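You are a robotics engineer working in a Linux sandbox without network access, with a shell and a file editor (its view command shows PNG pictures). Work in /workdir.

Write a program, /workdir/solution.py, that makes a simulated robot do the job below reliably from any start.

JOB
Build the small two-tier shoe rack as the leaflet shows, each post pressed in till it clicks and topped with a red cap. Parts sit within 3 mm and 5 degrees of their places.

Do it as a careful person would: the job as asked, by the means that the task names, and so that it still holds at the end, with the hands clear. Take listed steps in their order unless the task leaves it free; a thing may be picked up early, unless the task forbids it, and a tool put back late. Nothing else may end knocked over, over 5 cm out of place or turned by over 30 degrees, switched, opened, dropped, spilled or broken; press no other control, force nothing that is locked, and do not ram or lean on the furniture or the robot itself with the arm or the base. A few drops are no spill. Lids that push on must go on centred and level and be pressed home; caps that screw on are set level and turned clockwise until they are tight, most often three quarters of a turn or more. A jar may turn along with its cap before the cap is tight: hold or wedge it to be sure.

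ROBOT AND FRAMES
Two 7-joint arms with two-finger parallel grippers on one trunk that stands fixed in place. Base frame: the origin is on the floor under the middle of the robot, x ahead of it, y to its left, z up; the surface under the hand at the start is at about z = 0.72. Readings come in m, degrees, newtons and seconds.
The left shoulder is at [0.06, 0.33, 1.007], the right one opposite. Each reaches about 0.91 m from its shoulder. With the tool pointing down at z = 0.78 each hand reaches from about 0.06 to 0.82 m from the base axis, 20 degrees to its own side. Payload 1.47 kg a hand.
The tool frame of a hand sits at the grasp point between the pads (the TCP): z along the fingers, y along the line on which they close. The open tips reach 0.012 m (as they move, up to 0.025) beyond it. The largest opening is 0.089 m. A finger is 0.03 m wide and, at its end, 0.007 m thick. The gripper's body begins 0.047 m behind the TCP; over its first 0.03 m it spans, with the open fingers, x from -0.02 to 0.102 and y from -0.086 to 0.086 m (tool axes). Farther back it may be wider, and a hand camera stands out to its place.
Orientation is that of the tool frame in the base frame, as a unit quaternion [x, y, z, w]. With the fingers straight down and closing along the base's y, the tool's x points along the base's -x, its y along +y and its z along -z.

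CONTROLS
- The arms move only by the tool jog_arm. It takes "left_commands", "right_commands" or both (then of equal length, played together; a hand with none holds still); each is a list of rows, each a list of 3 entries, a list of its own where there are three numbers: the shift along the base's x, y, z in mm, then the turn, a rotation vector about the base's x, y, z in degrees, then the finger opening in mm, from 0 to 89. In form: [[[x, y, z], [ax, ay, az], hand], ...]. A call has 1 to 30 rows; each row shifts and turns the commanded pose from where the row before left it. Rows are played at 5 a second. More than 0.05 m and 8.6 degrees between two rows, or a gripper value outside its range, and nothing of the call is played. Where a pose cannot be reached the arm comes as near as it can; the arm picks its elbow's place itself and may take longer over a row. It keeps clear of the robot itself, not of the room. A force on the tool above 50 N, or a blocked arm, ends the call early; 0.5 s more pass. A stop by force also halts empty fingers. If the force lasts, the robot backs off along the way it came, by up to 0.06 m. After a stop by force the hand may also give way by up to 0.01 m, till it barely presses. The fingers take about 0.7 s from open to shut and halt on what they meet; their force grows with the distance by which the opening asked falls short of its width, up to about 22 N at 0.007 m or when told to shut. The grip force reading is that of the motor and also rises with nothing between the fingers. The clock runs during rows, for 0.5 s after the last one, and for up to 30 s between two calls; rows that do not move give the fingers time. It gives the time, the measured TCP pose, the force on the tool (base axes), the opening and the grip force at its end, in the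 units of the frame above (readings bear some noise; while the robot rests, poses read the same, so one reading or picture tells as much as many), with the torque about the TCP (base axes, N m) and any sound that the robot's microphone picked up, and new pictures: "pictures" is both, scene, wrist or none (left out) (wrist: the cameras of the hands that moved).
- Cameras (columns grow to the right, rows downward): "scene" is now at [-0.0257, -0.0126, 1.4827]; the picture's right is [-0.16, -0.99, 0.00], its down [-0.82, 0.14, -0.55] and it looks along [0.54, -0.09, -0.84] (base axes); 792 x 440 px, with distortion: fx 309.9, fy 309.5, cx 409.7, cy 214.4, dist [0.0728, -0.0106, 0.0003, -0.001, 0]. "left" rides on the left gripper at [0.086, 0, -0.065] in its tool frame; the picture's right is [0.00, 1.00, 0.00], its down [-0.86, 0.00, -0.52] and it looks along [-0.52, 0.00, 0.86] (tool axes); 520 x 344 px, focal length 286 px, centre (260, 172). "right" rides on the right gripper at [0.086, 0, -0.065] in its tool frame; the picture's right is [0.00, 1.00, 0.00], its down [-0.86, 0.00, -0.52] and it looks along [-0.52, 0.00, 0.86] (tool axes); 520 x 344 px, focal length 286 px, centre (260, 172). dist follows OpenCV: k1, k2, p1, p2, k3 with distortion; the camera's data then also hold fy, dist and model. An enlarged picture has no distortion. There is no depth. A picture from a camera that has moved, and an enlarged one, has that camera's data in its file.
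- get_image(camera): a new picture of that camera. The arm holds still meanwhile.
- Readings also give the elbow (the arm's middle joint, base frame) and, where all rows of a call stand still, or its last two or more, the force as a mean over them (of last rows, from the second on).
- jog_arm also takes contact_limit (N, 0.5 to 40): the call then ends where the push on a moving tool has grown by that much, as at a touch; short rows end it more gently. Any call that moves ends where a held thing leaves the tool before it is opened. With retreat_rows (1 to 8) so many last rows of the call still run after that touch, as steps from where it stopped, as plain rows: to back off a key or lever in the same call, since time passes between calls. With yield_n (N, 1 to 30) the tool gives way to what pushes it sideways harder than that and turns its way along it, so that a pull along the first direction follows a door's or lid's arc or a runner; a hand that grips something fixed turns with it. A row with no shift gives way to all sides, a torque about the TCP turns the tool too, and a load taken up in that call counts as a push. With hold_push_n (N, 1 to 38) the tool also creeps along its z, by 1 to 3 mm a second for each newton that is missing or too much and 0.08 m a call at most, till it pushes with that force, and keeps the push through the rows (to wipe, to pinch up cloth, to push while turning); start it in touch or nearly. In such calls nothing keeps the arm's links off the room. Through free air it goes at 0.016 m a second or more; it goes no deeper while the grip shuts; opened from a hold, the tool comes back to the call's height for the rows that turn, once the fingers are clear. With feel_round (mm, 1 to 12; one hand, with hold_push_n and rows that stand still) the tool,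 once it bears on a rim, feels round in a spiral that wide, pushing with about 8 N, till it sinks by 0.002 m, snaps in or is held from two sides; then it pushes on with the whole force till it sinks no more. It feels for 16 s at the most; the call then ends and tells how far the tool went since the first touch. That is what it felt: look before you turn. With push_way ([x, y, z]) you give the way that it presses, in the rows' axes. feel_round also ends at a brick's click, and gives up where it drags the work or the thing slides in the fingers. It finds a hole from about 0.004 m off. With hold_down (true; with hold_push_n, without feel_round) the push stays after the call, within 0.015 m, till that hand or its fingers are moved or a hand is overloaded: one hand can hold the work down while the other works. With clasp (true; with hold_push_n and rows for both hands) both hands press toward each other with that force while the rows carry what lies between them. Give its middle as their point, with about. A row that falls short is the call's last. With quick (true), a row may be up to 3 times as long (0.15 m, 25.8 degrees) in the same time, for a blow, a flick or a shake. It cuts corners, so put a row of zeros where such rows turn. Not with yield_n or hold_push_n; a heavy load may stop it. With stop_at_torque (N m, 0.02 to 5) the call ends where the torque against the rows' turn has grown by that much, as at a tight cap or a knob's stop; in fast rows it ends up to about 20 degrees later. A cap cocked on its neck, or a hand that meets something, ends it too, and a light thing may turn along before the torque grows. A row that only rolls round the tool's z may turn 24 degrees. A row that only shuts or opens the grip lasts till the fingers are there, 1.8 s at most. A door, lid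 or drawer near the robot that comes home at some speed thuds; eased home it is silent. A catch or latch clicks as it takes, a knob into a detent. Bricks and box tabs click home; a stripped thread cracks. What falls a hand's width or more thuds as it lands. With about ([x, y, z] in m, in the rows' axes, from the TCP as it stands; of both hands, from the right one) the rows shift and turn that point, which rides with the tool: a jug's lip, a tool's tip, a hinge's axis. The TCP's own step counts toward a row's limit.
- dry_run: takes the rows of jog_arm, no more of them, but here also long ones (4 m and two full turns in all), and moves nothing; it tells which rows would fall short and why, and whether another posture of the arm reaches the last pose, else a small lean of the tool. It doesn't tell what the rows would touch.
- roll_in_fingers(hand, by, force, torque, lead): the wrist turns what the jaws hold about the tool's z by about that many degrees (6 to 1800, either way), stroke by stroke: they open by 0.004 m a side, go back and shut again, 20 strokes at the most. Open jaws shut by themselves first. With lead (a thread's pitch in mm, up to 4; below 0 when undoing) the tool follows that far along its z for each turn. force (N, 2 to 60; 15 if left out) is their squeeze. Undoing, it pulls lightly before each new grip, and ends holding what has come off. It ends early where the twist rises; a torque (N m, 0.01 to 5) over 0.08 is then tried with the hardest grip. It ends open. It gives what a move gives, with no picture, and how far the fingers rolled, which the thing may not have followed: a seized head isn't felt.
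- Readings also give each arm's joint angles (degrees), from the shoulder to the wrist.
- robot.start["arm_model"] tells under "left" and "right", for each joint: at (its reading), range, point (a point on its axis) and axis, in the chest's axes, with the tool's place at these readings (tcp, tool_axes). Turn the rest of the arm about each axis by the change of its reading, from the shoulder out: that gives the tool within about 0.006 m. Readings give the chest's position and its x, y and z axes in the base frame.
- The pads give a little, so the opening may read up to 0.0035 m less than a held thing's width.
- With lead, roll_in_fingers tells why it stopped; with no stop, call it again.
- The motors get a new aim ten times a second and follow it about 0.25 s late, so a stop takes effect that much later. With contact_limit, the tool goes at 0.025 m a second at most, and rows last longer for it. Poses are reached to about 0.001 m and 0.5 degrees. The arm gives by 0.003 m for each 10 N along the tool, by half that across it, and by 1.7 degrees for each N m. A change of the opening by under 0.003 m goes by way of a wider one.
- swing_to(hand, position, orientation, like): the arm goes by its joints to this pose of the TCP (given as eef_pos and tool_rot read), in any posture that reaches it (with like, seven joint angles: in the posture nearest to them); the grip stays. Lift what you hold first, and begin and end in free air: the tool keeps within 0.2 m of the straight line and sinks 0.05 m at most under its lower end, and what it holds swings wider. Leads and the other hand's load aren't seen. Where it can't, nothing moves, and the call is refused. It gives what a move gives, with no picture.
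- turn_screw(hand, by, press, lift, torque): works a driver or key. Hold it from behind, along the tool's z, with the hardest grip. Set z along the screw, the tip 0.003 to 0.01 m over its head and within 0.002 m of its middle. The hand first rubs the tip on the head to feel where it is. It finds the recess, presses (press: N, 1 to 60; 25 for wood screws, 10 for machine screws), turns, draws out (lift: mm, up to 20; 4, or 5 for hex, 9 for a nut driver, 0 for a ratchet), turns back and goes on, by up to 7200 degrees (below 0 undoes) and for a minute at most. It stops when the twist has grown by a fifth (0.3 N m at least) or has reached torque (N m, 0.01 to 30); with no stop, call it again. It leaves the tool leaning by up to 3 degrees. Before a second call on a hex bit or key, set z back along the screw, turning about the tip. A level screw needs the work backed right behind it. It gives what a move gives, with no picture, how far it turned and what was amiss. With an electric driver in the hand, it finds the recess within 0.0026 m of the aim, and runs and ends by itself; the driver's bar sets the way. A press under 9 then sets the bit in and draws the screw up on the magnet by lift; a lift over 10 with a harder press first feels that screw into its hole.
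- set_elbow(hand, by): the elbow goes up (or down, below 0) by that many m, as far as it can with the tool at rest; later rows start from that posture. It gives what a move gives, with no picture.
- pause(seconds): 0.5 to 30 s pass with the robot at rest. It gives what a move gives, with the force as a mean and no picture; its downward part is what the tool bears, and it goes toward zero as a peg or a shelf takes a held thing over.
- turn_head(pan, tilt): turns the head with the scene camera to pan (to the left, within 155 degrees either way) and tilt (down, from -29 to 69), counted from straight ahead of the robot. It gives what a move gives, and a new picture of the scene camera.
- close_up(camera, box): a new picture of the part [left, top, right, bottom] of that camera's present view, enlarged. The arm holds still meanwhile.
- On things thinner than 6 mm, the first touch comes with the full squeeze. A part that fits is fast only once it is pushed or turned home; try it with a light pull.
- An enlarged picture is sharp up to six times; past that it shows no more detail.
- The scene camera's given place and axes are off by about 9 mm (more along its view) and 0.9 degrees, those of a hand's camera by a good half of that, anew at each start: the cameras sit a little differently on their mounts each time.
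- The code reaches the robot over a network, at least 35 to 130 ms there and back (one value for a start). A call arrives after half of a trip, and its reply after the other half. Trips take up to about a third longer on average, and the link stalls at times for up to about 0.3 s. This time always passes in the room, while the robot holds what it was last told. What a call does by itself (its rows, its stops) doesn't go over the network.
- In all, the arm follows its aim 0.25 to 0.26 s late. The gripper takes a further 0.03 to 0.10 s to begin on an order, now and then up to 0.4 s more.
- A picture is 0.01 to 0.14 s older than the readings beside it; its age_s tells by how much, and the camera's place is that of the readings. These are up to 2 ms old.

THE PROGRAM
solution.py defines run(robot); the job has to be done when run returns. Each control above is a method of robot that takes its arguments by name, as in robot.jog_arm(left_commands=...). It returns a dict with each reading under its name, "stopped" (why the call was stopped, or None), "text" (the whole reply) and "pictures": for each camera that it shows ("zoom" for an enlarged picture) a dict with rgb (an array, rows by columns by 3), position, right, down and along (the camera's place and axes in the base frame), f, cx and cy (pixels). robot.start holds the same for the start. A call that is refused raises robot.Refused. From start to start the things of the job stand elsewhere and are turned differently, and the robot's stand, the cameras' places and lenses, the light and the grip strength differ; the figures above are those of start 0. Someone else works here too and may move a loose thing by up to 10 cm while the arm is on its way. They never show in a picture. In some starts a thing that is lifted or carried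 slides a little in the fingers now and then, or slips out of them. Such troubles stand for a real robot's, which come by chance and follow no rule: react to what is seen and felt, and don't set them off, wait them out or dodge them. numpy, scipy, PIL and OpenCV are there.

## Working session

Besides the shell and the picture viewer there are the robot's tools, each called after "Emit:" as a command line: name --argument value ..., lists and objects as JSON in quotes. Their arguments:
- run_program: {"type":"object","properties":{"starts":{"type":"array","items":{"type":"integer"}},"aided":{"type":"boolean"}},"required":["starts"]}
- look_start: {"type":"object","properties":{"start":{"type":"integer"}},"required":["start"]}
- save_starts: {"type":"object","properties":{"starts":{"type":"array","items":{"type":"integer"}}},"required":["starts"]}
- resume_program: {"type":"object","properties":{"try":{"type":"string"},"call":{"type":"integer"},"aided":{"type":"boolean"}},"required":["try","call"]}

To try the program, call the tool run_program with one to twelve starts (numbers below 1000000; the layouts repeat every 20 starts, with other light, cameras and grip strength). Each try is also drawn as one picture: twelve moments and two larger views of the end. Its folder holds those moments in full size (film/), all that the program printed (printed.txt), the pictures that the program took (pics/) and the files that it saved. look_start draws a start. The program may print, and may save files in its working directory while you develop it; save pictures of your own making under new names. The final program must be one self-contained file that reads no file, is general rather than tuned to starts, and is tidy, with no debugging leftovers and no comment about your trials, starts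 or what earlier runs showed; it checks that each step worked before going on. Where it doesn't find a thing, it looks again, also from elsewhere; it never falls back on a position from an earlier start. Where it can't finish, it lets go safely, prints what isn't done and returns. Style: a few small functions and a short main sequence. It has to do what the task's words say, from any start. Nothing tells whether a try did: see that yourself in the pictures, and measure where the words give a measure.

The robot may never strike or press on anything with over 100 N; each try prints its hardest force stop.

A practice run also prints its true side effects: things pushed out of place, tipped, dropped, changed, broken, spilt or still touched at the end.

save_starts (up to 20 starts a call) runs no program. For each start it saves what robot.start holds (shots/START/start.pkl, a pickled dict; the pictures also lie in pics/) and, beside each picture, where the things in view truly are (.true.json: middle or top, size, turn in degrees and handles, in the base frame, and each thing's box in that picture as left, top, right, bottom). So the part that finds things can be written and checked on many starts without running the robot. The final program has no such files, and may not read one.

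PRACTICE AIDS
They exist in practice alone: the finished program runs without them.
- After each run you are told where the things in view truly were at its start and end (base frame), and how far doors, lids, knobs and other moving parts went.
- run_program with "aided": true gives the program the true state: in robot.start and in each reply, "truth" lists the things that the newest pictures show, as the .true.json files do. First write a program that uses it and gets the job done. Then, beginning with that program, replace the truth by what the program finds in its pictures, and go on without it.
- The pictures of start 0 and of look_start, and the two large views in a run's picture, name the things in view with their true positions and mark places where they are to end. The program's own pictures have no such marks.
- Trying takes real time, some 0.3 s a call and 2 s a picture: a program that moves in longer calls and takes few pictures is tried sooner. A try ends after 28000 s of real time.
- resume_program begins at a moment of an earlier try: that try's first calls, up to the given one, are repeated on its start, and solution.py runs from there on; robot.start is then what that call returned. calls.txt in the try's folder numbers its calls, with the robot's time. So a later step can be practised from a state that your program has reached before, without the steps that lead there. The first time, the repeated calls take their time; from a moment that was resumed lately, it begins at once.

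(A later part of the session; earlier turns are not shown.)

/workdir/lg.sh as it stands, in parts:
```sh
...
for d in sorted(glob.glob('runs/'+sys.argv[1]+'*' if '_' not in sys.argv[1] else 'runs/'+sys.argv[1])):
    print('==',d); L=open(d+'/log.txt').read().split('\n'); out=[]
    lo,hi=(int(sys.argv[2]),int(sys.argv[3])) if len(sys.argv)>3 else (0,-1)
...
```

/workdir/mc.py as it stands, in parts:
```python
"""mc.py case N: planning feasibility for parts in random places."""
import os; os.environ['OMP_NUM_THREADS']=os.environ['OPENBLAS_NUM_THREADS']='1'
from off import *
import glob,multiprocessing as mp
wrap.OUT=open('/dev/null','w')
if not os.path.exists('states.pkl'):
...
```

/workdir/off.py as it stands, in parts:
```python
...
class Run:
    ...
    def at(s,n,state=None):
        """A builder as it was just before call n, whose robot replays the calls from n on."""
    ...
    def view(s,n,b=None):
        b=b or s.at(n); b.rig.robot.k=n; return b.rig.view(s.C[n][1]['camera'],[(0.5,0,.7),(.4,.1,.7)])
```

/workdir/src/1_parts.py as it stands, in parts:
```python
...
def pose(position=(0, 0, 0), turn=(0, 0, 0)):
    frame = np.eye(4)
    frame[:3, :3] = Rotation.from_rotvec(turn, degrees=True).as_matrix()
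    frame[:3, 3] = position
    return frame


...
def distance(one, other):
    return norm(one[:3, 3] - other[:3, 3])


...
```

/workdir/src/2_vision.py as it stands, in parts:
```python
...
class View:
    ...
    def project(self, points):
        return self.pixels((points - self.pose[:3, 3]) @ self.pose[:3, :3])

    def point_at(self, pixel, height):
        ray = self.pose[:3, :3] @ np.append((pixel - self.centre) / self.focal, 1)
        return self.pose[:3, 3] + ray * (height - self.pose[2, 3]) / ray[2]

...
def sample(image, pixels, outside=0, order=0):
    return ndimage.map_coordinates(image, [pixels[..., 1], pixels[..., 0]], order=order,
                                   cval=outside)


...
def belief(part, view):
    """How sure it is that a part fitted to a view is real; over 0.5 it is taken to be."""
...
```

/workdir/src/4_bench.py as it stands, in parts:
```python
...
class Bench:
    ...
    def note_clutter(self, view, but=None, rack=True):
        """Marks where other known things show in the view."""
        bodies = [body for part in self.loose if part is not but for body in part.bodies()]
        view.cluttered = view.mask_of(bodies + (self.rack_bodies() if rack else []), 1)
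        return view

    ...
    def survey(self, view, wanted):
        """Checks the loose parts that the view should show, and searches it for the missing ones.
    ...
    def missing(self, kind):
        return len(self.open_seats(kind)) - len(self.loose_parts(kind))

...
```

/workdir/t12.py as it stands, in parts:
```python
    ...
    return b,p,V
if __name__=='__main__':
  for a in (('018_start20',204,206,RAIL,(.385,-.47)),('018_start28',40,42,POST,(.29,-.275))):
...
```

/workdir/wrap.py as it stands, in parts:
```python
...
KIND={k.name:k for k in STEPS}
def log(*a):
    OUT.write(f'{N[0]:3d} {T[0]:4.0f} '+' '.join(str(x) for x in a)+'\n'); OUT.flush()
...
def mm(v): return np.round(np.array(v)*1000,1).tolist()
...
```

```bash
cd /workdir; ./lg.sh 021_start48 0 0 200 | grep -v 'review\|follow\|set conf\|touch' | cut -c1-130 | head -24; cat > ev.py <<'F'
"""ev.py kind runs...: replays the surveys made while a fallen part was missing."""
import os; os.environ['OMP_NUM_THREADS']=os.environ['OPENBLAS_NUM_THREADS']='1'
from off import *
import glob,re,multiprocessing as mp
wrap.OUT=open('/dev/null','w'); cv2.setNumThreads(1)
def cases(name,kind):
    R=Run(name); out=[]; true=None
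    for l in open(R.d+'/log.txt'):
        w=l.split()
        if len(w)<3: continue
        if 'PICK '+kind.name in l and true is not None and norm(np.array(eval(l[l.index('['):l.index(']')+1]))/1000-true)<.02: true=None
        if w[2]=='DROP': now=w[3]
        if w[2]=='true' and now==kind.name:
            n=int(w[0]); true=np.array(eval(l[l.index('['):l.index(']')+1]))/1000+R.C[n][3]['rack'][:3,3]; out.append((name,n,true))
        elif w[2]=='survey' and true is not None and int(w[0])!=out[-1][1]: out.append((name,int(w[0]),true))
    return out
def job(a):
    name,n,true,kn=a; kind=KIND[kn]; R=Run(name); b=R.at(n); B=b.bench; v=R.view(n,b)
    B.loose=[p for p in B.loose if p.kind is not kind or abs(p.pose[2,3]-B.board-kind.heights[0])<.002 and distance(p.pose,pose(true))>.02 and (p.stands or kind is not POST) and abs(p.pose[1,3]-B.rack[1,3])>.19]
    if B.missing(kind)<1: return None
    before=list(B.loose); t=time.time(); B.survey(v,kind); new=[p for p in B.loose if p not in before and p.kind is kind]
    px=v.project(true[None])[0]; vis=(px>20).all() and (px<v.size-20).all() and not sample(v.covered,px[None],1)[0]
    res=[]
    for p in new:
        e=norm(v.point_at(v.project(p.pose[None,:3,3])[0],true[2])-true); B.note_clutter(v,but=p); res.append((e<.015,round(belief(p,v),2),mm(p.pose[:3,3]-B.rack[:3,3])))
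    return name[4:],n,v.camera,vis,res,round(time.time()-t,1)
if __name__=='__main__':
    kind=KIND[sys.argv[1]]; A=[c+(kind.name,) for name in sys.argv[2:] for c in cases(name,kind)[:int(os.environ.get('N',14))]]
    with mp.Pool() as P: out=[r for r in P.map(job,A,1) if r]
    print('views',len(out),'visible',sum(r[3] for r in out),'hits',sum(any(x[0] for x in r[4]) for r in out),'false',sum(not x[0] for r in out for x in r[4]),'time',np.mean([r[5] for r in out]).round(1))
    print('hit',[(r[0],r[1],r[2][0],x[1]) for r in out for x in r[4] if x[0]].__repr__().replace(' ','').replace("'",'').replace('start',''))
    print('missed',[(r[0],r[1],r[2][0]) for r in out if r[3] and not any(x[0] for x in r[4])].__repr__().replace(' ','').replace("'",'').replace('start',''))
    print('false',[(r[0],r[1],r[2][0],x[1:]) for r in out for x in r[4] if not x[0]].__repr__().replace(' ','').replace("'",'').replace('start',''))
F
time python3 ev.py post 021_start{40,41,43,46,48,57}
```

```text
== runs/021_start48
 56 120 DROP post 2 0.6 [-60.6,-343.6,200.1]
 56 120 SETBACK a post is not in the fingers
 60 126 survey scene +post[384,-350] missing [0,0,0,0]
 60 126 true [-33.3,-432.5,11.7]y145t101
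164 268 SETBACK a post is not where it was
164 268 post 3 right 1.35 [384,-350,742] az104.6 el-0 yaw285 tilt-0 via [240,-140,742] az90.0 el0 look 0.37 err[-3.1,12.2,-0.3] t1
168 277 survey scene +post[384,-350] missing [0,0,0,0]
173 288 PICK post 3 right 1.88 [381,-345,745] az109.0 el10 yaw289 tilt-0 via [240,-140,742] az90.0 el0 look 0.79 err[-6.1,17.2,3.2
198 342 PICK post 3 left 4.31 [244,-158,742] az90.8 el0 yaw91 tilt36 look 0.69 err[0.3,0.3,-1.1] t90
204 353 SETBACK a post has moved
209 365 survey scene +post[249,-97] -post[246,-153] missing [0,0,0,0]
214 376 PICK post 3 left 3.50 [250,-80,742] az88.2 el-0 yaw88 tilt36 look 0.85 err[1.0,18.0,-1.1] t90
229 396 held 0.97 0.89 slid [0.6,-1.0,-0.7] -0.1 err[0.5,1.2,19.2] t180 yaw255 tilt-54
245 417 held 0.87 0.86 slid [0.1,0.9,0.0] -0.1 err[-0.5,0.5,18.8] t180 yaw255 tilt-54
262 454 held 0.93 0.89 slid [0.2,-0.1,0.3] 0.1 err[0.5,0.5,18.3] t180 yaw255 tilt-54
279 492 held 0.88 0.87 slid [-0.3,0.3,-0.2] 0.3 err[0.0,1.2,17.8] t179 yaw255 tilt-54
292 528 SETBACK a post would not go in
306 558 survey scene +cap[255,21] +post[248,-96] -cap[248,6] -post[248,-77] missing [0,0,0,0]
311 568 PICK post 3 right 3.25 [249,-79,742] az87.9 el0 yaw88 tilt36 look 0.82 err[0.7,18.2,-0.3] t90
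329 600 held 0.75 0.88 slid [1.6,-0.1,1.0] 0.1 err[0.3,0.9,17.5] t180 yaw90 tilt-54
343 619 held 0.85 0.91 slid [-0.5,-0.7,0.4] -0.4 err[-0.3,0.2,17.6] t179 yaw90 tilt-54
360 657 held 0.90 0.89 slid [-1.3,-0.6,0.9] -1.1 err[0.3,-0.3,17.1] t178 yaw90 tilt-54
377 694 held 0.95 0.93 slid [-1.2,0.0,0.5] -0.9 err[0.6,0.9,17.3] t179 yaw90 tilt-52
views 46 visible 37 hits 4 false 5 time 1.9
hit [(43,123,s,0.62),(48,60,s,0.65),(48,168,s,0.62),(57,58,s,1.0)]
missed [(40,121,s),(40,124,r),(40,126,r),(40,128,r),(40,130,r),(40,170,s),(40,173,r),(40,175,r),(41,142,s),(41,143,s),(41,145,r),(41,149,r),(41,151,r),(41,155,l),(41,157,l),(41,211,s),(41,212,s),(41,214,r),(41,218,r),(41,220,r),(46,124,s),(46,125,s),(46,127,r),(46,131,r),(46,172,s),(46,173,s),(46,175,r),(46,178,s),(46,179,s),(46,181,r),(46,183,r),(46,185,r),(46,187,r)]
false [(40,130,r,(0.58,[75.9,-42.9,25.0])),(41,157,l,(0.59,[-29.0,255.6,11.4])),(46,131,r,(0.58,[-55.8,-31.7,0.4])),(46,175,r,(0.54,[-62.2,-363.7,0.4])),(46,187,r,(0.57,[77.7,-47.3,11.4]))]
real	0m48.537s
user	1m31.559s
sys	0m0.616s
```

```bash
cd /workdir && ls && wc -l src/*.py && cat build.sh && cat harness.py
```

```text
__pycache__
build.sh
cal0.pkl
cl.py
dev.py
e1.py
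ed.py
ev.py
final_017.py
geo.py
geo2.py
geo3.py
harness.py
lay.py
lg.sh
m.jpg
m.png
mc.py
mont.py
off.py
pics
pr.sh
rack.py
res.py
runs
shots
show.py
solution.py
src
start0
states.pkl
t1.py
t10.py
t11.py
t12.py
t13.py
t14.py
t2.py
t3.py
t4.py
t5.py
t6.py
t7.py
t8.py
t9.py
vis0.py
wrap.py
  220 src/1_parts.py
  389 src/2_vision.py
  200 src/3_arms.py
  210 src/4_bench.py
  195 src/5_plan.py
  437 src/6_job.py
 1651 total
#!/bin/bash
# build.sh [dev|final]
cd /workdir; cat src/[1-6]_*.py > rack.py
if [ "$1" = final ]; then cp rack.py solution.py; else cat > solution.py <<'F'
import sys; sys.path.insert(0,'/workdir')
from wrap import run
F
fi
python3 -c "import ast;ast.parse(open('rack.py').read())"
import sys,os; sys.path.insert(0,'/workdir')
import wrap,numpy as np
from wrap import run
s=int(os.getcwd().split('start')[-1]); rng=np.random.default_rng(s)
PH=[(1,1.0),(2,.3),(2,.6),(2,1.0),(3,.15),(3,.3)]
for k,n in (('post',4),('rail',2),('rod',4),('cap',4)):
    wrap.DROPS[k]=[(int(rng.integers(n))+1,PH[rng.integers(len(PH))])]
```

```bash
cd /workdir && cat src/1_parts.py src/2_*.py
```

```text
"""Builds the two-tier shoe rack in the leaflet's order: posts, rails, rods, caps.

Parts are found by fitting their outlines to the pictures. Each is looked at before it is
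taken, measured again in the fingers, lowered gently into its place and then checked.
Lengths are in metres, angles in degrees, and a pose is a 4 x 4 matrix.
"""
from contextlib import suppress
from dataclasses import dataclass, field
from functools import cached_property, partial
from itertools import permutations, product

import cv2
import numpy as np
from numpy.linalg import inv, norm
from scipy import ndimage
from scipy.spatial.transform import Rotation


class Setback(Exception):
    """A step went wrong in a way that a fresh look and another try may mend."""


# ---------------------------------------------------------------- geometry

X, Y, Z = np.eye(3)


def pose(position=(0, 0, 0), turn=(0, 0, 0)):
    frame = np.eye(4)
    frame[:3, :3] = Rotation.from_rotvec(turn, degrees=True).as_matrix()
    frame[:3, 3] = position
    return frame


def pose_of_axes(position, *axes):
    frame = pose(position)
    frame[:3, :3] = Rotation.from_matrix(np.column_stack(axes)).as_matrix()
    return frame


def apply(frame, points):
    return np.asarray(points) @ np.swapaxes(frame[..., :3, :3], -1, -2) + frame[..., None, :3, 3]


def shifted(frame, shift):
    moved = frame.copy()
    moved[..., :3, 3] += shift
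    return moved


def turn_between(start, end):
    return Rotation.from_matrix(end[:3, :3] @ start[:3, :3].T).as_rotvec(degrees=True)


def distance(one, other):
    return norm(one[:3, 3] - other[:3, 3])


def unit(vectors):
    return vectors / np.maximum(norm(vectors, axis=-1, keepdims=True), 1e-9)


def dot(a, b):
    return (a * b).sum(-1)


def box(xs, ys, zs):
    return np.array(list(product(xs, ys, zs)), float)


def chain(start, end, radius, step=0.012):
    """A row of balls, each as (x, y, z, radius)."""
    centres = np.linspace(start, end, int(norm(np.subtract(end, start)) / step) + 2)
    return np.column_stack([centres, np.full(len(centres), radius)])


def ring(count=24):
    angles = np.linspace(0, 2 * np.pi, count, endpoint=False)
    return np.outer(np.cos(angles), Y) + np.outer(np.sin(angles), Z)


def lathe(*profile):
    """The corners of a body of revolution about x, from (x, radius) pairs."""
    return np.vstack([x * X + radius * ring() for x, radius in profile])


# ---------------------------------------------------------------- the parts


@dataclass(eq=False)
class Shape:
    """What a camera sees of a thing."""
    pieces: list                                # convex bodies whose outline shows
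    blanks: list = field(default_factory=list)  # convex bodies that only hide
    marks: list = field(default_factory=list)   # edges on its faces: (point, tangent, facing)
    colour: str = "dark"


@dataclass(eq=False)
class Kind:
    """A kind of part. Its long axis is x, about its middle."""
    name: str
    shape: Shape
    half: float       # half its length
    radius: float
    width: float      # where it is gripped
    opening: float    # of the fingers, before and after
    pinch: float      # where along x it is gripped
    depth: float      # how far the fingertips go down past that point
    slack: float      # how much less will do where they meet something
    engage: float     # how far it slides into its place
    push: float       # the force that sets it home, N
    heights: tuple    # of its middle over the board as it rests: as delivered, then elsewhere
    seats: list       # its places, in the lower tier's frame
    round: bool = True
    holder: list = field(default_factory=list)  # the stand it comes in, as balls about its foot

    @property
    def bulk(self):
        """A box round it, as its x, y and z ranges."""
        return [((-self.half, self.half), *[(-self.radius, self.radius)] * 2)]


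@dataclass(eq=False)
class Part:
    kind: Kind
    pose: np.ndarray

    @property
    def stands(self):
        return abs(self.pose[2, 0]) > 0.9

    @property
    def shape(self):
        return STANDING_POST if self.kind is POST and self.stands else self.kind.shape

    def bodies(self):
        return [apply(self.pose, body) for body in self.shape.pieces + self.shape.blanks]

    def spine(self):
        """Its two ends and its middle."""
        return apply(self.pose, np.outer((-1, 0, 1), self.kind.half * X))

    def balls(self):
        reach = self.kind.half - self.kind.radius / 2
        return chain(*apply(self.pose, [-reach * X, reach * X]), self.kind.radius)


UPRIGHT = pose(turn=-90 * Y)
HALF_TURN = pose(turn=180 * Z)
CORNERS = [(0.105, 0.14), (-0.105, 0.14), (0.105, -0.14), (-0.105, -0.14)]
NOTCHES = (0.066, 0.022, -0.022, -0.066)
NOTCH_HALF = 0.0086
ROD_STEEL = 0.1365  # half the length of a rod between its black tips


def tier_shape():
    """The lower tier, about the point on the board under its middle."""
    bar = np.vstack([box((-0.116, 0.116), (-0.0108, 0.0108), (0.024,)),
                     box((-0.115, 0.115), (-0.01, 0.01), (0.0012,)),
                     box((-0.1177, 0.1177), (-0.0108, 0.0108), (0.004, 0.0222)),
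                     box((-0.116, 0.116), (-0.0126, 0.0126), (0.004, 0.0222))])
    socket = apply(UPRIGHT, lathe((0.022, 0.0127), (0.0413, 0.0127), (0.042, 0.012)))
    return Shape([bar + y * Y for y in (-0.14, 0.14)] + [socket + (x, y, 0) for x, y in CORNERS],
                 [box((x - 0.006, x + 0.006), (-0.128, 0.128), (0.007, 0.019)) for x in NOTCHES])


def post_shape():
    return Shape([lathe((-0.0815, 0.0054), (-0.0795, 0.0074), (-0.0645, 0.0074)),
                  lathe((-0.0645, 0.0114), (-0.0615, 0.0114), (-0.053, 0.0096)),
                  lathe((-0.053, 0.0096), (0.0405, 0.0096)),
                  lathe((0.039, 0.0096), (0.042, 0.0114), (0.0455, 0.0114)),
                  lathe((0.0455, 0.0074), (0.0795, 0.0074), (0.0815, 0.0054))])


def rail_shape():
    """A rail with its notches on top, open towards +y."""
    ends = sorted([-0.118, 0.118] + [x + s * NOTCH_HALF for x in NOTCHES for s in (-1, 1)])
    side, top = 0.0131, 0.0105
    pieces = [box((ends[0], ends[-1]), (-side, side), (-top, -0.003)),
              box((ends[0], ends[-1]), (-side, -0.003), (-top, top))]
    return Shape(pieces + [box(ends[i:i + 2], (-side, side), (-top, top)) for i in range(0, 10, 2)])


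def rod_shape():
    """A steel rod, known by its two black tips."""
    tips = [lathe((s * ROD_STEEL, 0.0063), (s * 0.1417, 0.0063), (s * 0.1427, 0.0053)) for s in (-1, 1)]
    marks = [(s * ROD_STEEL * X + 0.0062 * out, np.cross(out, -s * X), out)
             for s in (-1, 1) for out in ring(32)]
    return Shape(tips, [lathe((-ROD_STEEL, 0.0061), (ROD_STEEL, 0.0061))], marks)


def cap_shape():
    """A cap, open towards -x."""
    return Shape([lathe((-0.0116, 0.0119), (0.0046, 0.0117), (0.0084, 0.0103), (0.0113, 0.001))],
                 colour="red")


TIER = tier_shape()
STANDING_POST = Shape(post_shape().pieces[1:])  # its foot is down a hole
LEAFLET = Shape([box((0, 0.002), (-0.21, 0.21), (0, 0.297))], colour="pale")
POST = Kind("post", post_shape(), half=0.0815, radius=0.0114, width=0.0148, opening=0.036,
            pinch=0.0625, depth=0.015, slack=0.009, engage=0.017, push=9,
            heights=(0.0825, 0.0114, 0.0004, 0.025),
            seats=[pose((x, y, 0.1065)) @ UPRIGHT for x, y in CORNERS],
            holder=[chain((-0.03, y, 0.009), (0.03, y, 0.009), 0.009) for y in (-0.008, 0.008)])
RAIL = Kind("rail", rail_shape(), half=0.118, radius=0.013, width=0.026, opening=0.032,
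            pinch=0, depth=0.009, slack=0.012, engage=0.036, push=7,
            heights=(0.0108, -0.0002, 0.026), round=False,
            seats=[pose((0, 0.14, 0.163), 180 * Z), pose((0, -0.14, 0.163))])
ROD = Kind("rod", rod_shape(), half=0.1427, radius=0.0063, width=0.0122, opening=0.026,
           pinch=0, depth=0.013, slack=0.009, engage=0.014, push=5,
           heights=(0.016, 0.0063, -0.0047, 0.028),
           seats=[pose((x, 0, 0.1663), 90 * Z) for x in NOTCHES],
           holder=[chain((x, -0.018, 0.008), (x, 0.018, 0.008), 0.008) for x in (-0.09, 0.09)])
CAP = Kind("cap", cap_shape(), half=0.0116, radius=0.012, width=0.0236, opening=0.036,
           pinch=0, depth=0.0095, slack=0.006, engage=0.014, push=10,
           heights=(0.0116, 0.0006),
           seats=[pose((x, y, 0.1855)) @ UPRIGHT for x, y in CORNERS])
STEPS = (POST, RAIL, ROD, CAP)


# ---------------------------------------------------------------- fitting outlines to pictures

EDGE_NOISE = 0.0004


class View:
    """An undistorted picture, its camera's pose, and what spoils parts of it."""

    def __init__(self, picture, mount):
        rgb = picture["rgb"].astype(np.float32)
        self.light = {"dark": cv2.GaussianBlur(rgb.mean(2), (0, 0), 0.8),
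                      "red": cv2.GaussianBlur(100 - 100 * redness(rgb), (0, 0), 0.8),
                      "pale": cv2.GaussianBlur(255 - rgb[..., 2], (0, 0), 0.8)}
        self.colourful = np.ptp(rgb, axis=2) > 0.28 * rgb.max(2) + 10
        self.size = np.array(rgb.shape[1::-1])
        self.focal = picture["f"]
        self.centre = np.array([picture["cx"], picture["cy"]]) - 0.5
        self.given = camera_pose(picture)
        self.pose = self.given @ mount
        self.covered = self.mask([])    # by the robot
        self.cluttered = self.mask([])  # by other parts

    def pixels(self, points):
        """Where points of the camera's frame show."""
        return self.centre + self.focal * points[..., :2] / np.maximum(points[..., 2:], 0.01)

    def project(self, points):
        return self.pixels((points - self.pose[:3, 3]) @ self.pose[:3, :3])

    def point_at(self, pixel, height):
        ray = self.pose[:3, :3] @ np.append((pixel - self.centre) / self.focal, 1)
        return self.pose[:3, 3] + ray * (height - self.pose[2, 3]) / ray[2]

    def mask(self, outlines, grow=0):
        mask = np.zeros(self.size[::-1], np.uint8)
        for corners in outlines:
            hull = cv2.convexHull(np.clip(corners * 16, -1e7, 1e7).astype(np.int32))
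            cv2.fillConvexPoly(mask, hull, 1, shift=4)
        return cv2.dilate(mask, np.ones((2 * grow + 1,) * 2, np.uint8))

    def shows(self, points):
        """Whether these points lie in the picture with nothing known in the way."""
        return not sample(self.covered | self.cluttered, self.project(points), 1).any()

    def mask_of(self, bodies, grow=2):
        ahead = [b for b in bodies if ((b - self.pose[:3, 3]) @ self.pose[:3, 2]).max() > 0.01]
        return self.mask([self.project(body) for body in ahead], grow)

    @cached_property
    def darkness(self):
        """How much darker each spot is than the ground around it, from 0 to 1."""
        width = int(0.09 * self.focal / (self.pose[2, 3] - 0.7)) | 1
        grey = self.light["dark"] + 1
        ground = cv2.morphologyEx(grey, cv2.MORPH_CLOSE, np.ones((width, width), np.uint8))
        return 1 - grey / ground

    @cached_property
    def edge_maps(self):
        """For each of 16 directions, how steeply the picture turns lighter that way near by."""
        down, right = np.gradient(np.log(self.light["dark"] + 15))
        steep, angle = np.hypot(down, right), np.arctan2(down, right)
        width = 2 * round(0.0025 * self.focal / (self.pose[2, 3] - 0.65)) + 1
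        return np.array([cv2.dilate(steep * (np.cos(angle - way) > 0.94), np.ones((width, width)))
                         for way in np.arange(16) * np.pi / 8])


def camera_pose(picture):
    return pose_of_axes(picture["position"], picture["right"], picture["down"], picture["along"])


def redness(rgb):
    red, green, blue = np.moveaxis(rgb, -1, 0)
    return (red - np.maximum(green, blue)) / (red + 12)


def sample(image, pixels, outside=0, order=0):
    return ndimage.map_coordinates(image, [pixels[..., 1], pixels[..., 0]], order=order,
                                   cval=outside)


def hull_samples(corners, pixels, spacing=3):
    """Evenly spaced points on a convex body's outline, with their outward normals."""
    first = cv2.convexHull(pixels.astype(np.float32), returnPoints=False)[:, 0]
    second = np.roll(first, -1)
    sides = pixels[second] - pixels[first]
    run = np.append(0, np.cumsum(norm(sides, axis=1)))
    spacing = max(spacing, run[-1] / 400)
    steps = np.arange(spacing / 2, run[-1], spacing)
    k = np.searchsorted(run, steps) - 1
    share = ((steps - run[k]) / np.diff(run)[k])[:, None]
    points = corners[first[k]] * (1 - share) + corners[second[k]] * share
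    return points, unit(sides[k, ::-1] * (1, -1))


def visible_edges(shape, view, seen):
    """The shape's points on edges that should show, and their normals to the light side."""
    def shows(points):
        return view.pixels(apply(seen, points))

    points, normals = map(np.vstack, zip(*[hull_samples(p, shows(p)) for p in shape.pieces]))
    spoilt = view.mask([shows(body) for body in shape.pieces + shape.blanks])
    if shape.colour == "dark":
        spoilt |= view.cluttered
    free = sample(spoilt, shows(points) + 2.5 * normals, 1) == 0
    points, normals = points[free], normals[free]
    if shape.marks:
        at, tangent, facing = np.swapaxes(np.array(shape.marks, float), 0, 1)
        front = dot(unit(facing), unit(inv(seen)[:3, 3] - at)) > 0.2
        along = unit(shows(at + 1e-4 * tangent) - shows(at))
        points = np.vstack([points, at[front]])
        normals = np.vstack([normals, along[front, ::-1] * (-1, 1)])
    pixels = shows(points)
    inside = (pixels > 4).all(1) & (pixels < view.size - 5).all(1)
    keep = inside & (sample(view.covered, pixels, 1) == 0)
    return points[keep], normals[keep]


@dataclass
class Edges:
    """Points of a shape and the picture's edges that were matched to them."""
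    points: np.ndarray
    normals: np.ndarray
    pixels: np.ndarray
    scale: np.ndarray     # metres a pixel
    strength: np.ndarray  # of the step in brightness; 0 where there is none

    def misfit(self, view, seen):
        return dot(view.pixels(apply(seen, self.points)) - self.pixels, self.normals) * self.scale


def match_edges(shape, view, seen, reach):
    """Finds, within reach of each edge of the shape, the best step from dark to light."""
    points, normals = visible_edges(shape, view, seen)
    placed = apply(seen, points)
    pixels, scale = view.pixels(placed), placed[:, 2] / view.focal
    span = np.clip(reach / np.median(scale), 2.5, 80) if len(points) else 2.5
    offsets = np.arange(-span - 1.5, span + 1.6, 0.5)
    lines = pixels[:, None] + offsets[:, None] * normals[:, None]
    profile = sample(view.light[shape.colour], lines, np.nan, order=1)
    slope = np.nan_to_num((profile[:, 3:] - profile[:, :-3]) / (profile[:, 3:] + 15))
    offsets = (offsets[3:] + offsets[:-3]) / 2
    peak = (slope[:, 1:-1] >= slope[:, :-2]) & (slope[:, 1:-1] >= slope[:, 2:])
    merit = peak * slope[:, 1:-1] * np.exp(-0.5 * (offsets[1:-1] / span) ** 2)
    rows, k = np.arange(len(points)), merit.argmax(1) + 1
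    rise = np.nan_to_num(profile[:, 3:] - profile[:, :-3])
    a, b, c = (rise[rows, k + i] for i in (-1, 0, 1))
    offset = offsets[k] + 0.25 * np.clip((a - c) / np.minimum(a - 2 * b + c, -1e-6), -4, 4)
    strength = np.where(merit[rows, k - 1] > 0.035, slope[rows, k], 0)
    return Edges(points, normals, pixels + offset[:, None] * normals, scale, strength)


def align(shape, views, model, slack, reaches, matched=None):
    """Finds the unknowns for which model(unknowns), the shape's pose in each camera, fits best.

    Each round matches edges within its reach; the first uses those given as matched, if any.
    """
    values, ones = np.zeros(len(slack)), np.eye(len(slack))
    for reach in reaches:
        found = matched or [match_edges(shape, view, seen, reach)
                            for view, seen in zip(views, model(values * slack))]
        matched = None
        worth = np.concatenate([(e.strength > 0) * min(1, 40 / max(len(e.scale), 1)) for e in found])

        def misfits(guess):
            return np.concatenate([edges.misfit(view, seen) for edges, view, seen
                                   in zip(found, views, model(guess * slack))]) / EDGE_NOISE

        for _ in range(3):
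            now = misfits(values)
            slopes = np.array([(misfits(values + 1e-3 * one) - now) / 1e-3 for one in ones])
            weighted = slopes * worth / (1 + (now * EDGE_NOISE * 4 / reach) ** 2)
            values = values - np.linalg.solve(weighted @ slopes.T + ones, weighted @ now + values)
    return values * slack


def support(shape, frame, views, among=None):
    """The share of the shape's visible edges, or of those picked, that the pictures bear out."""
    agree = []
    for view in views:
        seen = inv(view.pose) @ frame
        edges = match_edges(shape, view, seen, 0.002)
        close = abs(edges.misfit(view, seen)) < np.maximum(0.0008, edges.scale)
        score = close * np.minimum(edges.strength / 0.05, 1)
        agree += list(score[among(edges)] if among else score)
    return sum(agree) / max(len(agree), 6 if among else 12)


def nudge(values):
    return pose(values[:3], values[3:6])


def fit(shape, start, views, slack, axes=None, reaches=(0.008, 0.004, 0.002, 0.0012)):
    """Refines a pose. The slack is three shifts and three turns, in the given axes."""
    axes = pose(start[:3, 3]) if axes is None else axes
    held, cameras = inv(axes) @ start, [inv(view.pose) @ axes for view in views]

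    def model(values):
        moved = nudge(values) @ held
        return [camera @ moved for camera in cameras]

    return axes @ nudge(align(shape, views, model, np.array(slack), reaches)) @ held


def best_fit(shape, starts, views, slack, enough=0.8, **options):
    """Fits from one start after another until one is good. Gives the best pose and its support."""
    best = None, -1
    for start in starts:
        frame = fit(shape, start, views, slack, **options)
        best = max(best, (frame, support(shape, frame, views)), key=lambda found: found[1])
        if best[1] >= enough:
            break
    return best


# ---------------------------------------------------------------- searching pictures


def grid(middle, half_x, half_y, height, step=0.003):
    xs, ys = (np.arange(-half, half, step) for half in (half_x, half_y))
    return box(xs + middle[0], ys + middle[1], (height,))


def edge_score(view, points, tangent, outward, clear=0.14):
    """For each row of points, how clearly the picture turns lighter outward across it, 0 to 1."""
    pixels = view.project(points)
    step, out = (view.project(points + 1e-3 * way[:, None]) - pixels for way in (tangent, outward))
    normal = step[..., ::-1] * (1, -1)
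    normal *= np.sign(dot(normal, out))[..., None]
    way = np.round(np.arctan2(normal[..., 1], normal[..., 0]) * 8 / np.pi) % 16
    steep = ndimage.map_coordinates(view.edge_maps, [way, pixels[..., 1], pixels[..., 0]], order=0)
    return np.minimum(steep / clear, 1).mean(1)


def stick_scores(kind, view, middles, stance):
    """How well the picture's edges show the flanks and the ends of sticks with these middles."""
    corners = np.vstack(Part(kind, shifted(stance, -stance[:3, 3])).bodies())
    axis, sight = np.tile(stance[:3, 0], (len(middles), 1)), middles - view.pose[:3, 3]
    side = unit(np.cross(axis, sight))
    tip, facing = unit(np.cross(sight, side)), np.cross(axis, side)
    along = np.outer(np.linspace(-0.8, 0.8, 12), kind.half * axis[0])

    def line(out, sign):
        points = middles + out * side * (out * side @ corners.T).max(1, keepdims=True)
        return edge_score(view, points[:, None] + along, axis, sign * side,
                          0.07 if kind is ROD else 0.14)

    def end(outward):
        corner = corners[(outward @ corners.T).argmax(1)]
        points = middles + corner - dot(corner, side)[:, None] * side
        return edge_score(view, points[:, None], side, outward)

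    ends = [end(tip), end(-tip)]
    if kind is not ROD:
        return (line(1, 1) + line(-1, -1)) / 2, np.mean(ends, axis=0)
    # On shiny steel any two edges count that run all along it, and so do the tips' inner ends.
    lines = np.sort([line(out, sign) for out in (-1, 0, 1) for sign in (1, -1)], axis=0)
    ends += [edge_score(view, (middles + s * ROD_STEEL * axis + kind.radius * facing)[:, None],
                        side, -s * axis) for s in (1, -1)]
    return lines[-2:].mean(0), np.mean(ends, axis=0)


def stick_guesses(kind, view, middles, stances, count):
    """The likeliest poses of a stick with dark ends, from its possible middles and orientations."""
    dark = np.uint8((view.darkness > 0.3) & (view.covered == 0) & (view.cluttered == 0))
    scored = []
    for stance in stances:
        spots, axis = middles, stance[:3, 0]
        for end in (1, -1):
            tips = spots + end * (kind.half - 0.003) * axis + 0.006 * (1 - axis[2]) * Z
            spots = spots[sample(dark, view.project(tips)) > 0]
        if len(spots):
            flanks, ends = stick_scores(kind, view, spots, stance)
            scores = flanks * ends if kind is ROD else 0.8 * flanks + 0.2 * ends
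            scored += [(scores[k], shifted(stance, spots[k])) for k in np.flatnonzero(scores > 0.45)]
    guesses = []
    for _, frame in sorted(scored, key=lambda entry: -entry[0]):
        if all(distance(frame, other) > 0.02 for other in guesses):
            guesses.append(frame)
        if len(guesses) == count:
            break
    return guesses


def belief(part, view):
    """How sure it is that a part fitted to a view is real; over 0.5 it is taken to be."""
    kind, share = part.kind, support(part.shape, part.pose, [view])
    if kind is CAP:
        return share + 0.1
    if kind is ROD:
        return share * stick_scores(ROD, view, part.pose[None, :3, 3], part.pose)[0][0] - 0.1
    inside = view.mask_of(part.bodies(), 0) > 0
    shown = inside & (view.covered == 0) & (view.cluttered == 0)
    if (shown.sum() <= 0.5 * inside.sum() or np.percentile(view.darkness[shown], 25) < 0.2
            or view.colourful[shown].mean() > 0.5):
        return 0
    return min(share, support(part.shape, part.pose, [view],
                              lambda edges: abs(edges.points[:, 0]) > 0.75 * kind.half))


def red_guesses(view, height):
    """The middles of red blobs of a cap's size."""
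    red = (view.light["red"] < 58) & (view.covered == 0)
    _, _, stats, centres = cv2.connectedComponentsWithStats(red.astype(np.uint8))
    spots = []
    for (_, _, width, tall, area), centre in zip(stats[1:], centres[1:]):
        spot = view.point_at(centre, height)
        size = np.sqrt(area) * ((spot - view.pose[:3, 3]) @ view.pose[:3, 2]) / view.focal
        if 0.009 < size < 0.042 and area > 0.3 * max(width, tall) ** 2:
            spots.append(spot)
    return spots


def cap_end_agrees(frame, view):
    """Whether the end of a cap that faces the camera shows a dark bore just if it should."""
    facing = frame[:3, 0] @ unit(view.pose[:3, 3] - frame[:3, 3])
    bore, rim = (np.median(sample(view.light["dark"], view.project(apply(frame, lathe((x, radius))))))
                 for x, radius in [(np.sign(facing) * CAP.half, r) for r in (0.005, 0.0095)])
    return abs(facing) < 0.3 or (bore < 0.7 * rim) == (facing < 0)


def notch_evidence(frame, views):
    """How much more uneven a rail's top looks where its notches should be than opposite them."""
    lines = np.array([[box(x + np.linspace(-0.011, 0.011, 23), (y,), (0.0105,)) for x in NOTCHES]
                      for y in (0.0075, -0.0075)])
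    evidence = []
    for view in views:
        pixels = view.project(apply(frame, lines))
        uneven = np.ptp(np.log(sample(view.light["dark"], pixels, order=1) + 15), axis=-1)
        evidence += list((uneven[0] - uneven[1])[sample(view.covered, pixels, 1).max((0, 2)) == 0])
    return np.median(evidence) if len(evidence) > 1 else 0


def refit(part, views, board):
    """The loose part as these views show it, and its support. It takes two to tell its height."""
    kind, frames, stereo = part.kind, [part.pose], len(views) > 1

    def fitted(start, rise):
        lean, turn = (0.3, 0.1) if Part(kind, start).stands else (1.5, 4 if kind is not CAP else 20)
        return fit(part.shape, start, views, (0.01, 0.01, rise, lean, lean, turn))

    def merit(frame):
        if kind is CAP:
            return (support(kind.shape, frame, views) + 0.03 * frame[2, 0]
                    + 0.25 * sum(cap_end_agrees(frame, view) for view in views))
        return notch_evidence(frame, views)

    if kind is RAIL:
        frames.append(part.pose @ HALF_TURN)
    if kind is CAP and stereo:
        stances = [UPRIGHT, inv(UPRIGHT)] + [pose(turn=yaw * Z) for yaw in range(0, 360, 30)]
        frames = [shifted(stance, part.pose[:3, 3]) for stance in stances]
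    frame = max((fitted(start, 0.01 if stereo else 0.0002) for start in frames), key=merit)
    drop = min((frame[2, 3] - board - height for height in kind.heights), key=abs)
    if stereo and abs(drop) < 0.002:
        frame = fitted(shifted(frame, -drop * Z), 0.0002)
    return Part(kind, frame), support(part.shape, frame, views)


def look_alikes(part, eye):
    """Poses that look much like the part's from this eye but lie aside, lower, higher or aslant."""
    upward = (eye - part.pose[:3, 3]) / (eye[2] - part.pose[2, 3])
    shifts = [0 * X, -upward, upward, X, -X, Y, -Y, 2.2 * upward]
    poses = [shifted(part.pose, 0.011 * shift) for shift in shifts]
    if part.kind is CAP or part.stands:
        return poses
    for first, second in sorted(permutations((-0.011, 0, 0.012, 0.026, 0.045), 2), key=norm):
        tail, head = part.spine()[::2] + np.outer((first, second), upward)
        along = unit(head - tail)
        across = unit(np.cross(Z, along))
        poses.append(pose_of_axes((tail + head) / 2, along, across, np.cross(along, across)))
    return poses


def pin_down(part, views, eye, board):
    """The part as two close views show it, or None. Each view may be off by a few millimetres."""
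    best, most = None, 0.4
    for start in look_alikes(part, eye):
        seen, share = refit(Part(part.kind, start), views, board)
        if share > most:
            singles = [Part(part.kind, fit(seen.shape, seen.pose, [view], (0.002,) * 3 + (0.1,) * 3,
                                           reaches=(0.005, 0.002, 0.0012))) for view in views]
            apart = np.mean([support(one.shape, one.pose, [view]) for one, view in zip(singles, views)])
            if (share > 0.62 or apart > 0.8) and max(map(belief, singles, views)) > 0.5:
                best, most = seen, share
        if most > 0.8:
            break
    return best
```

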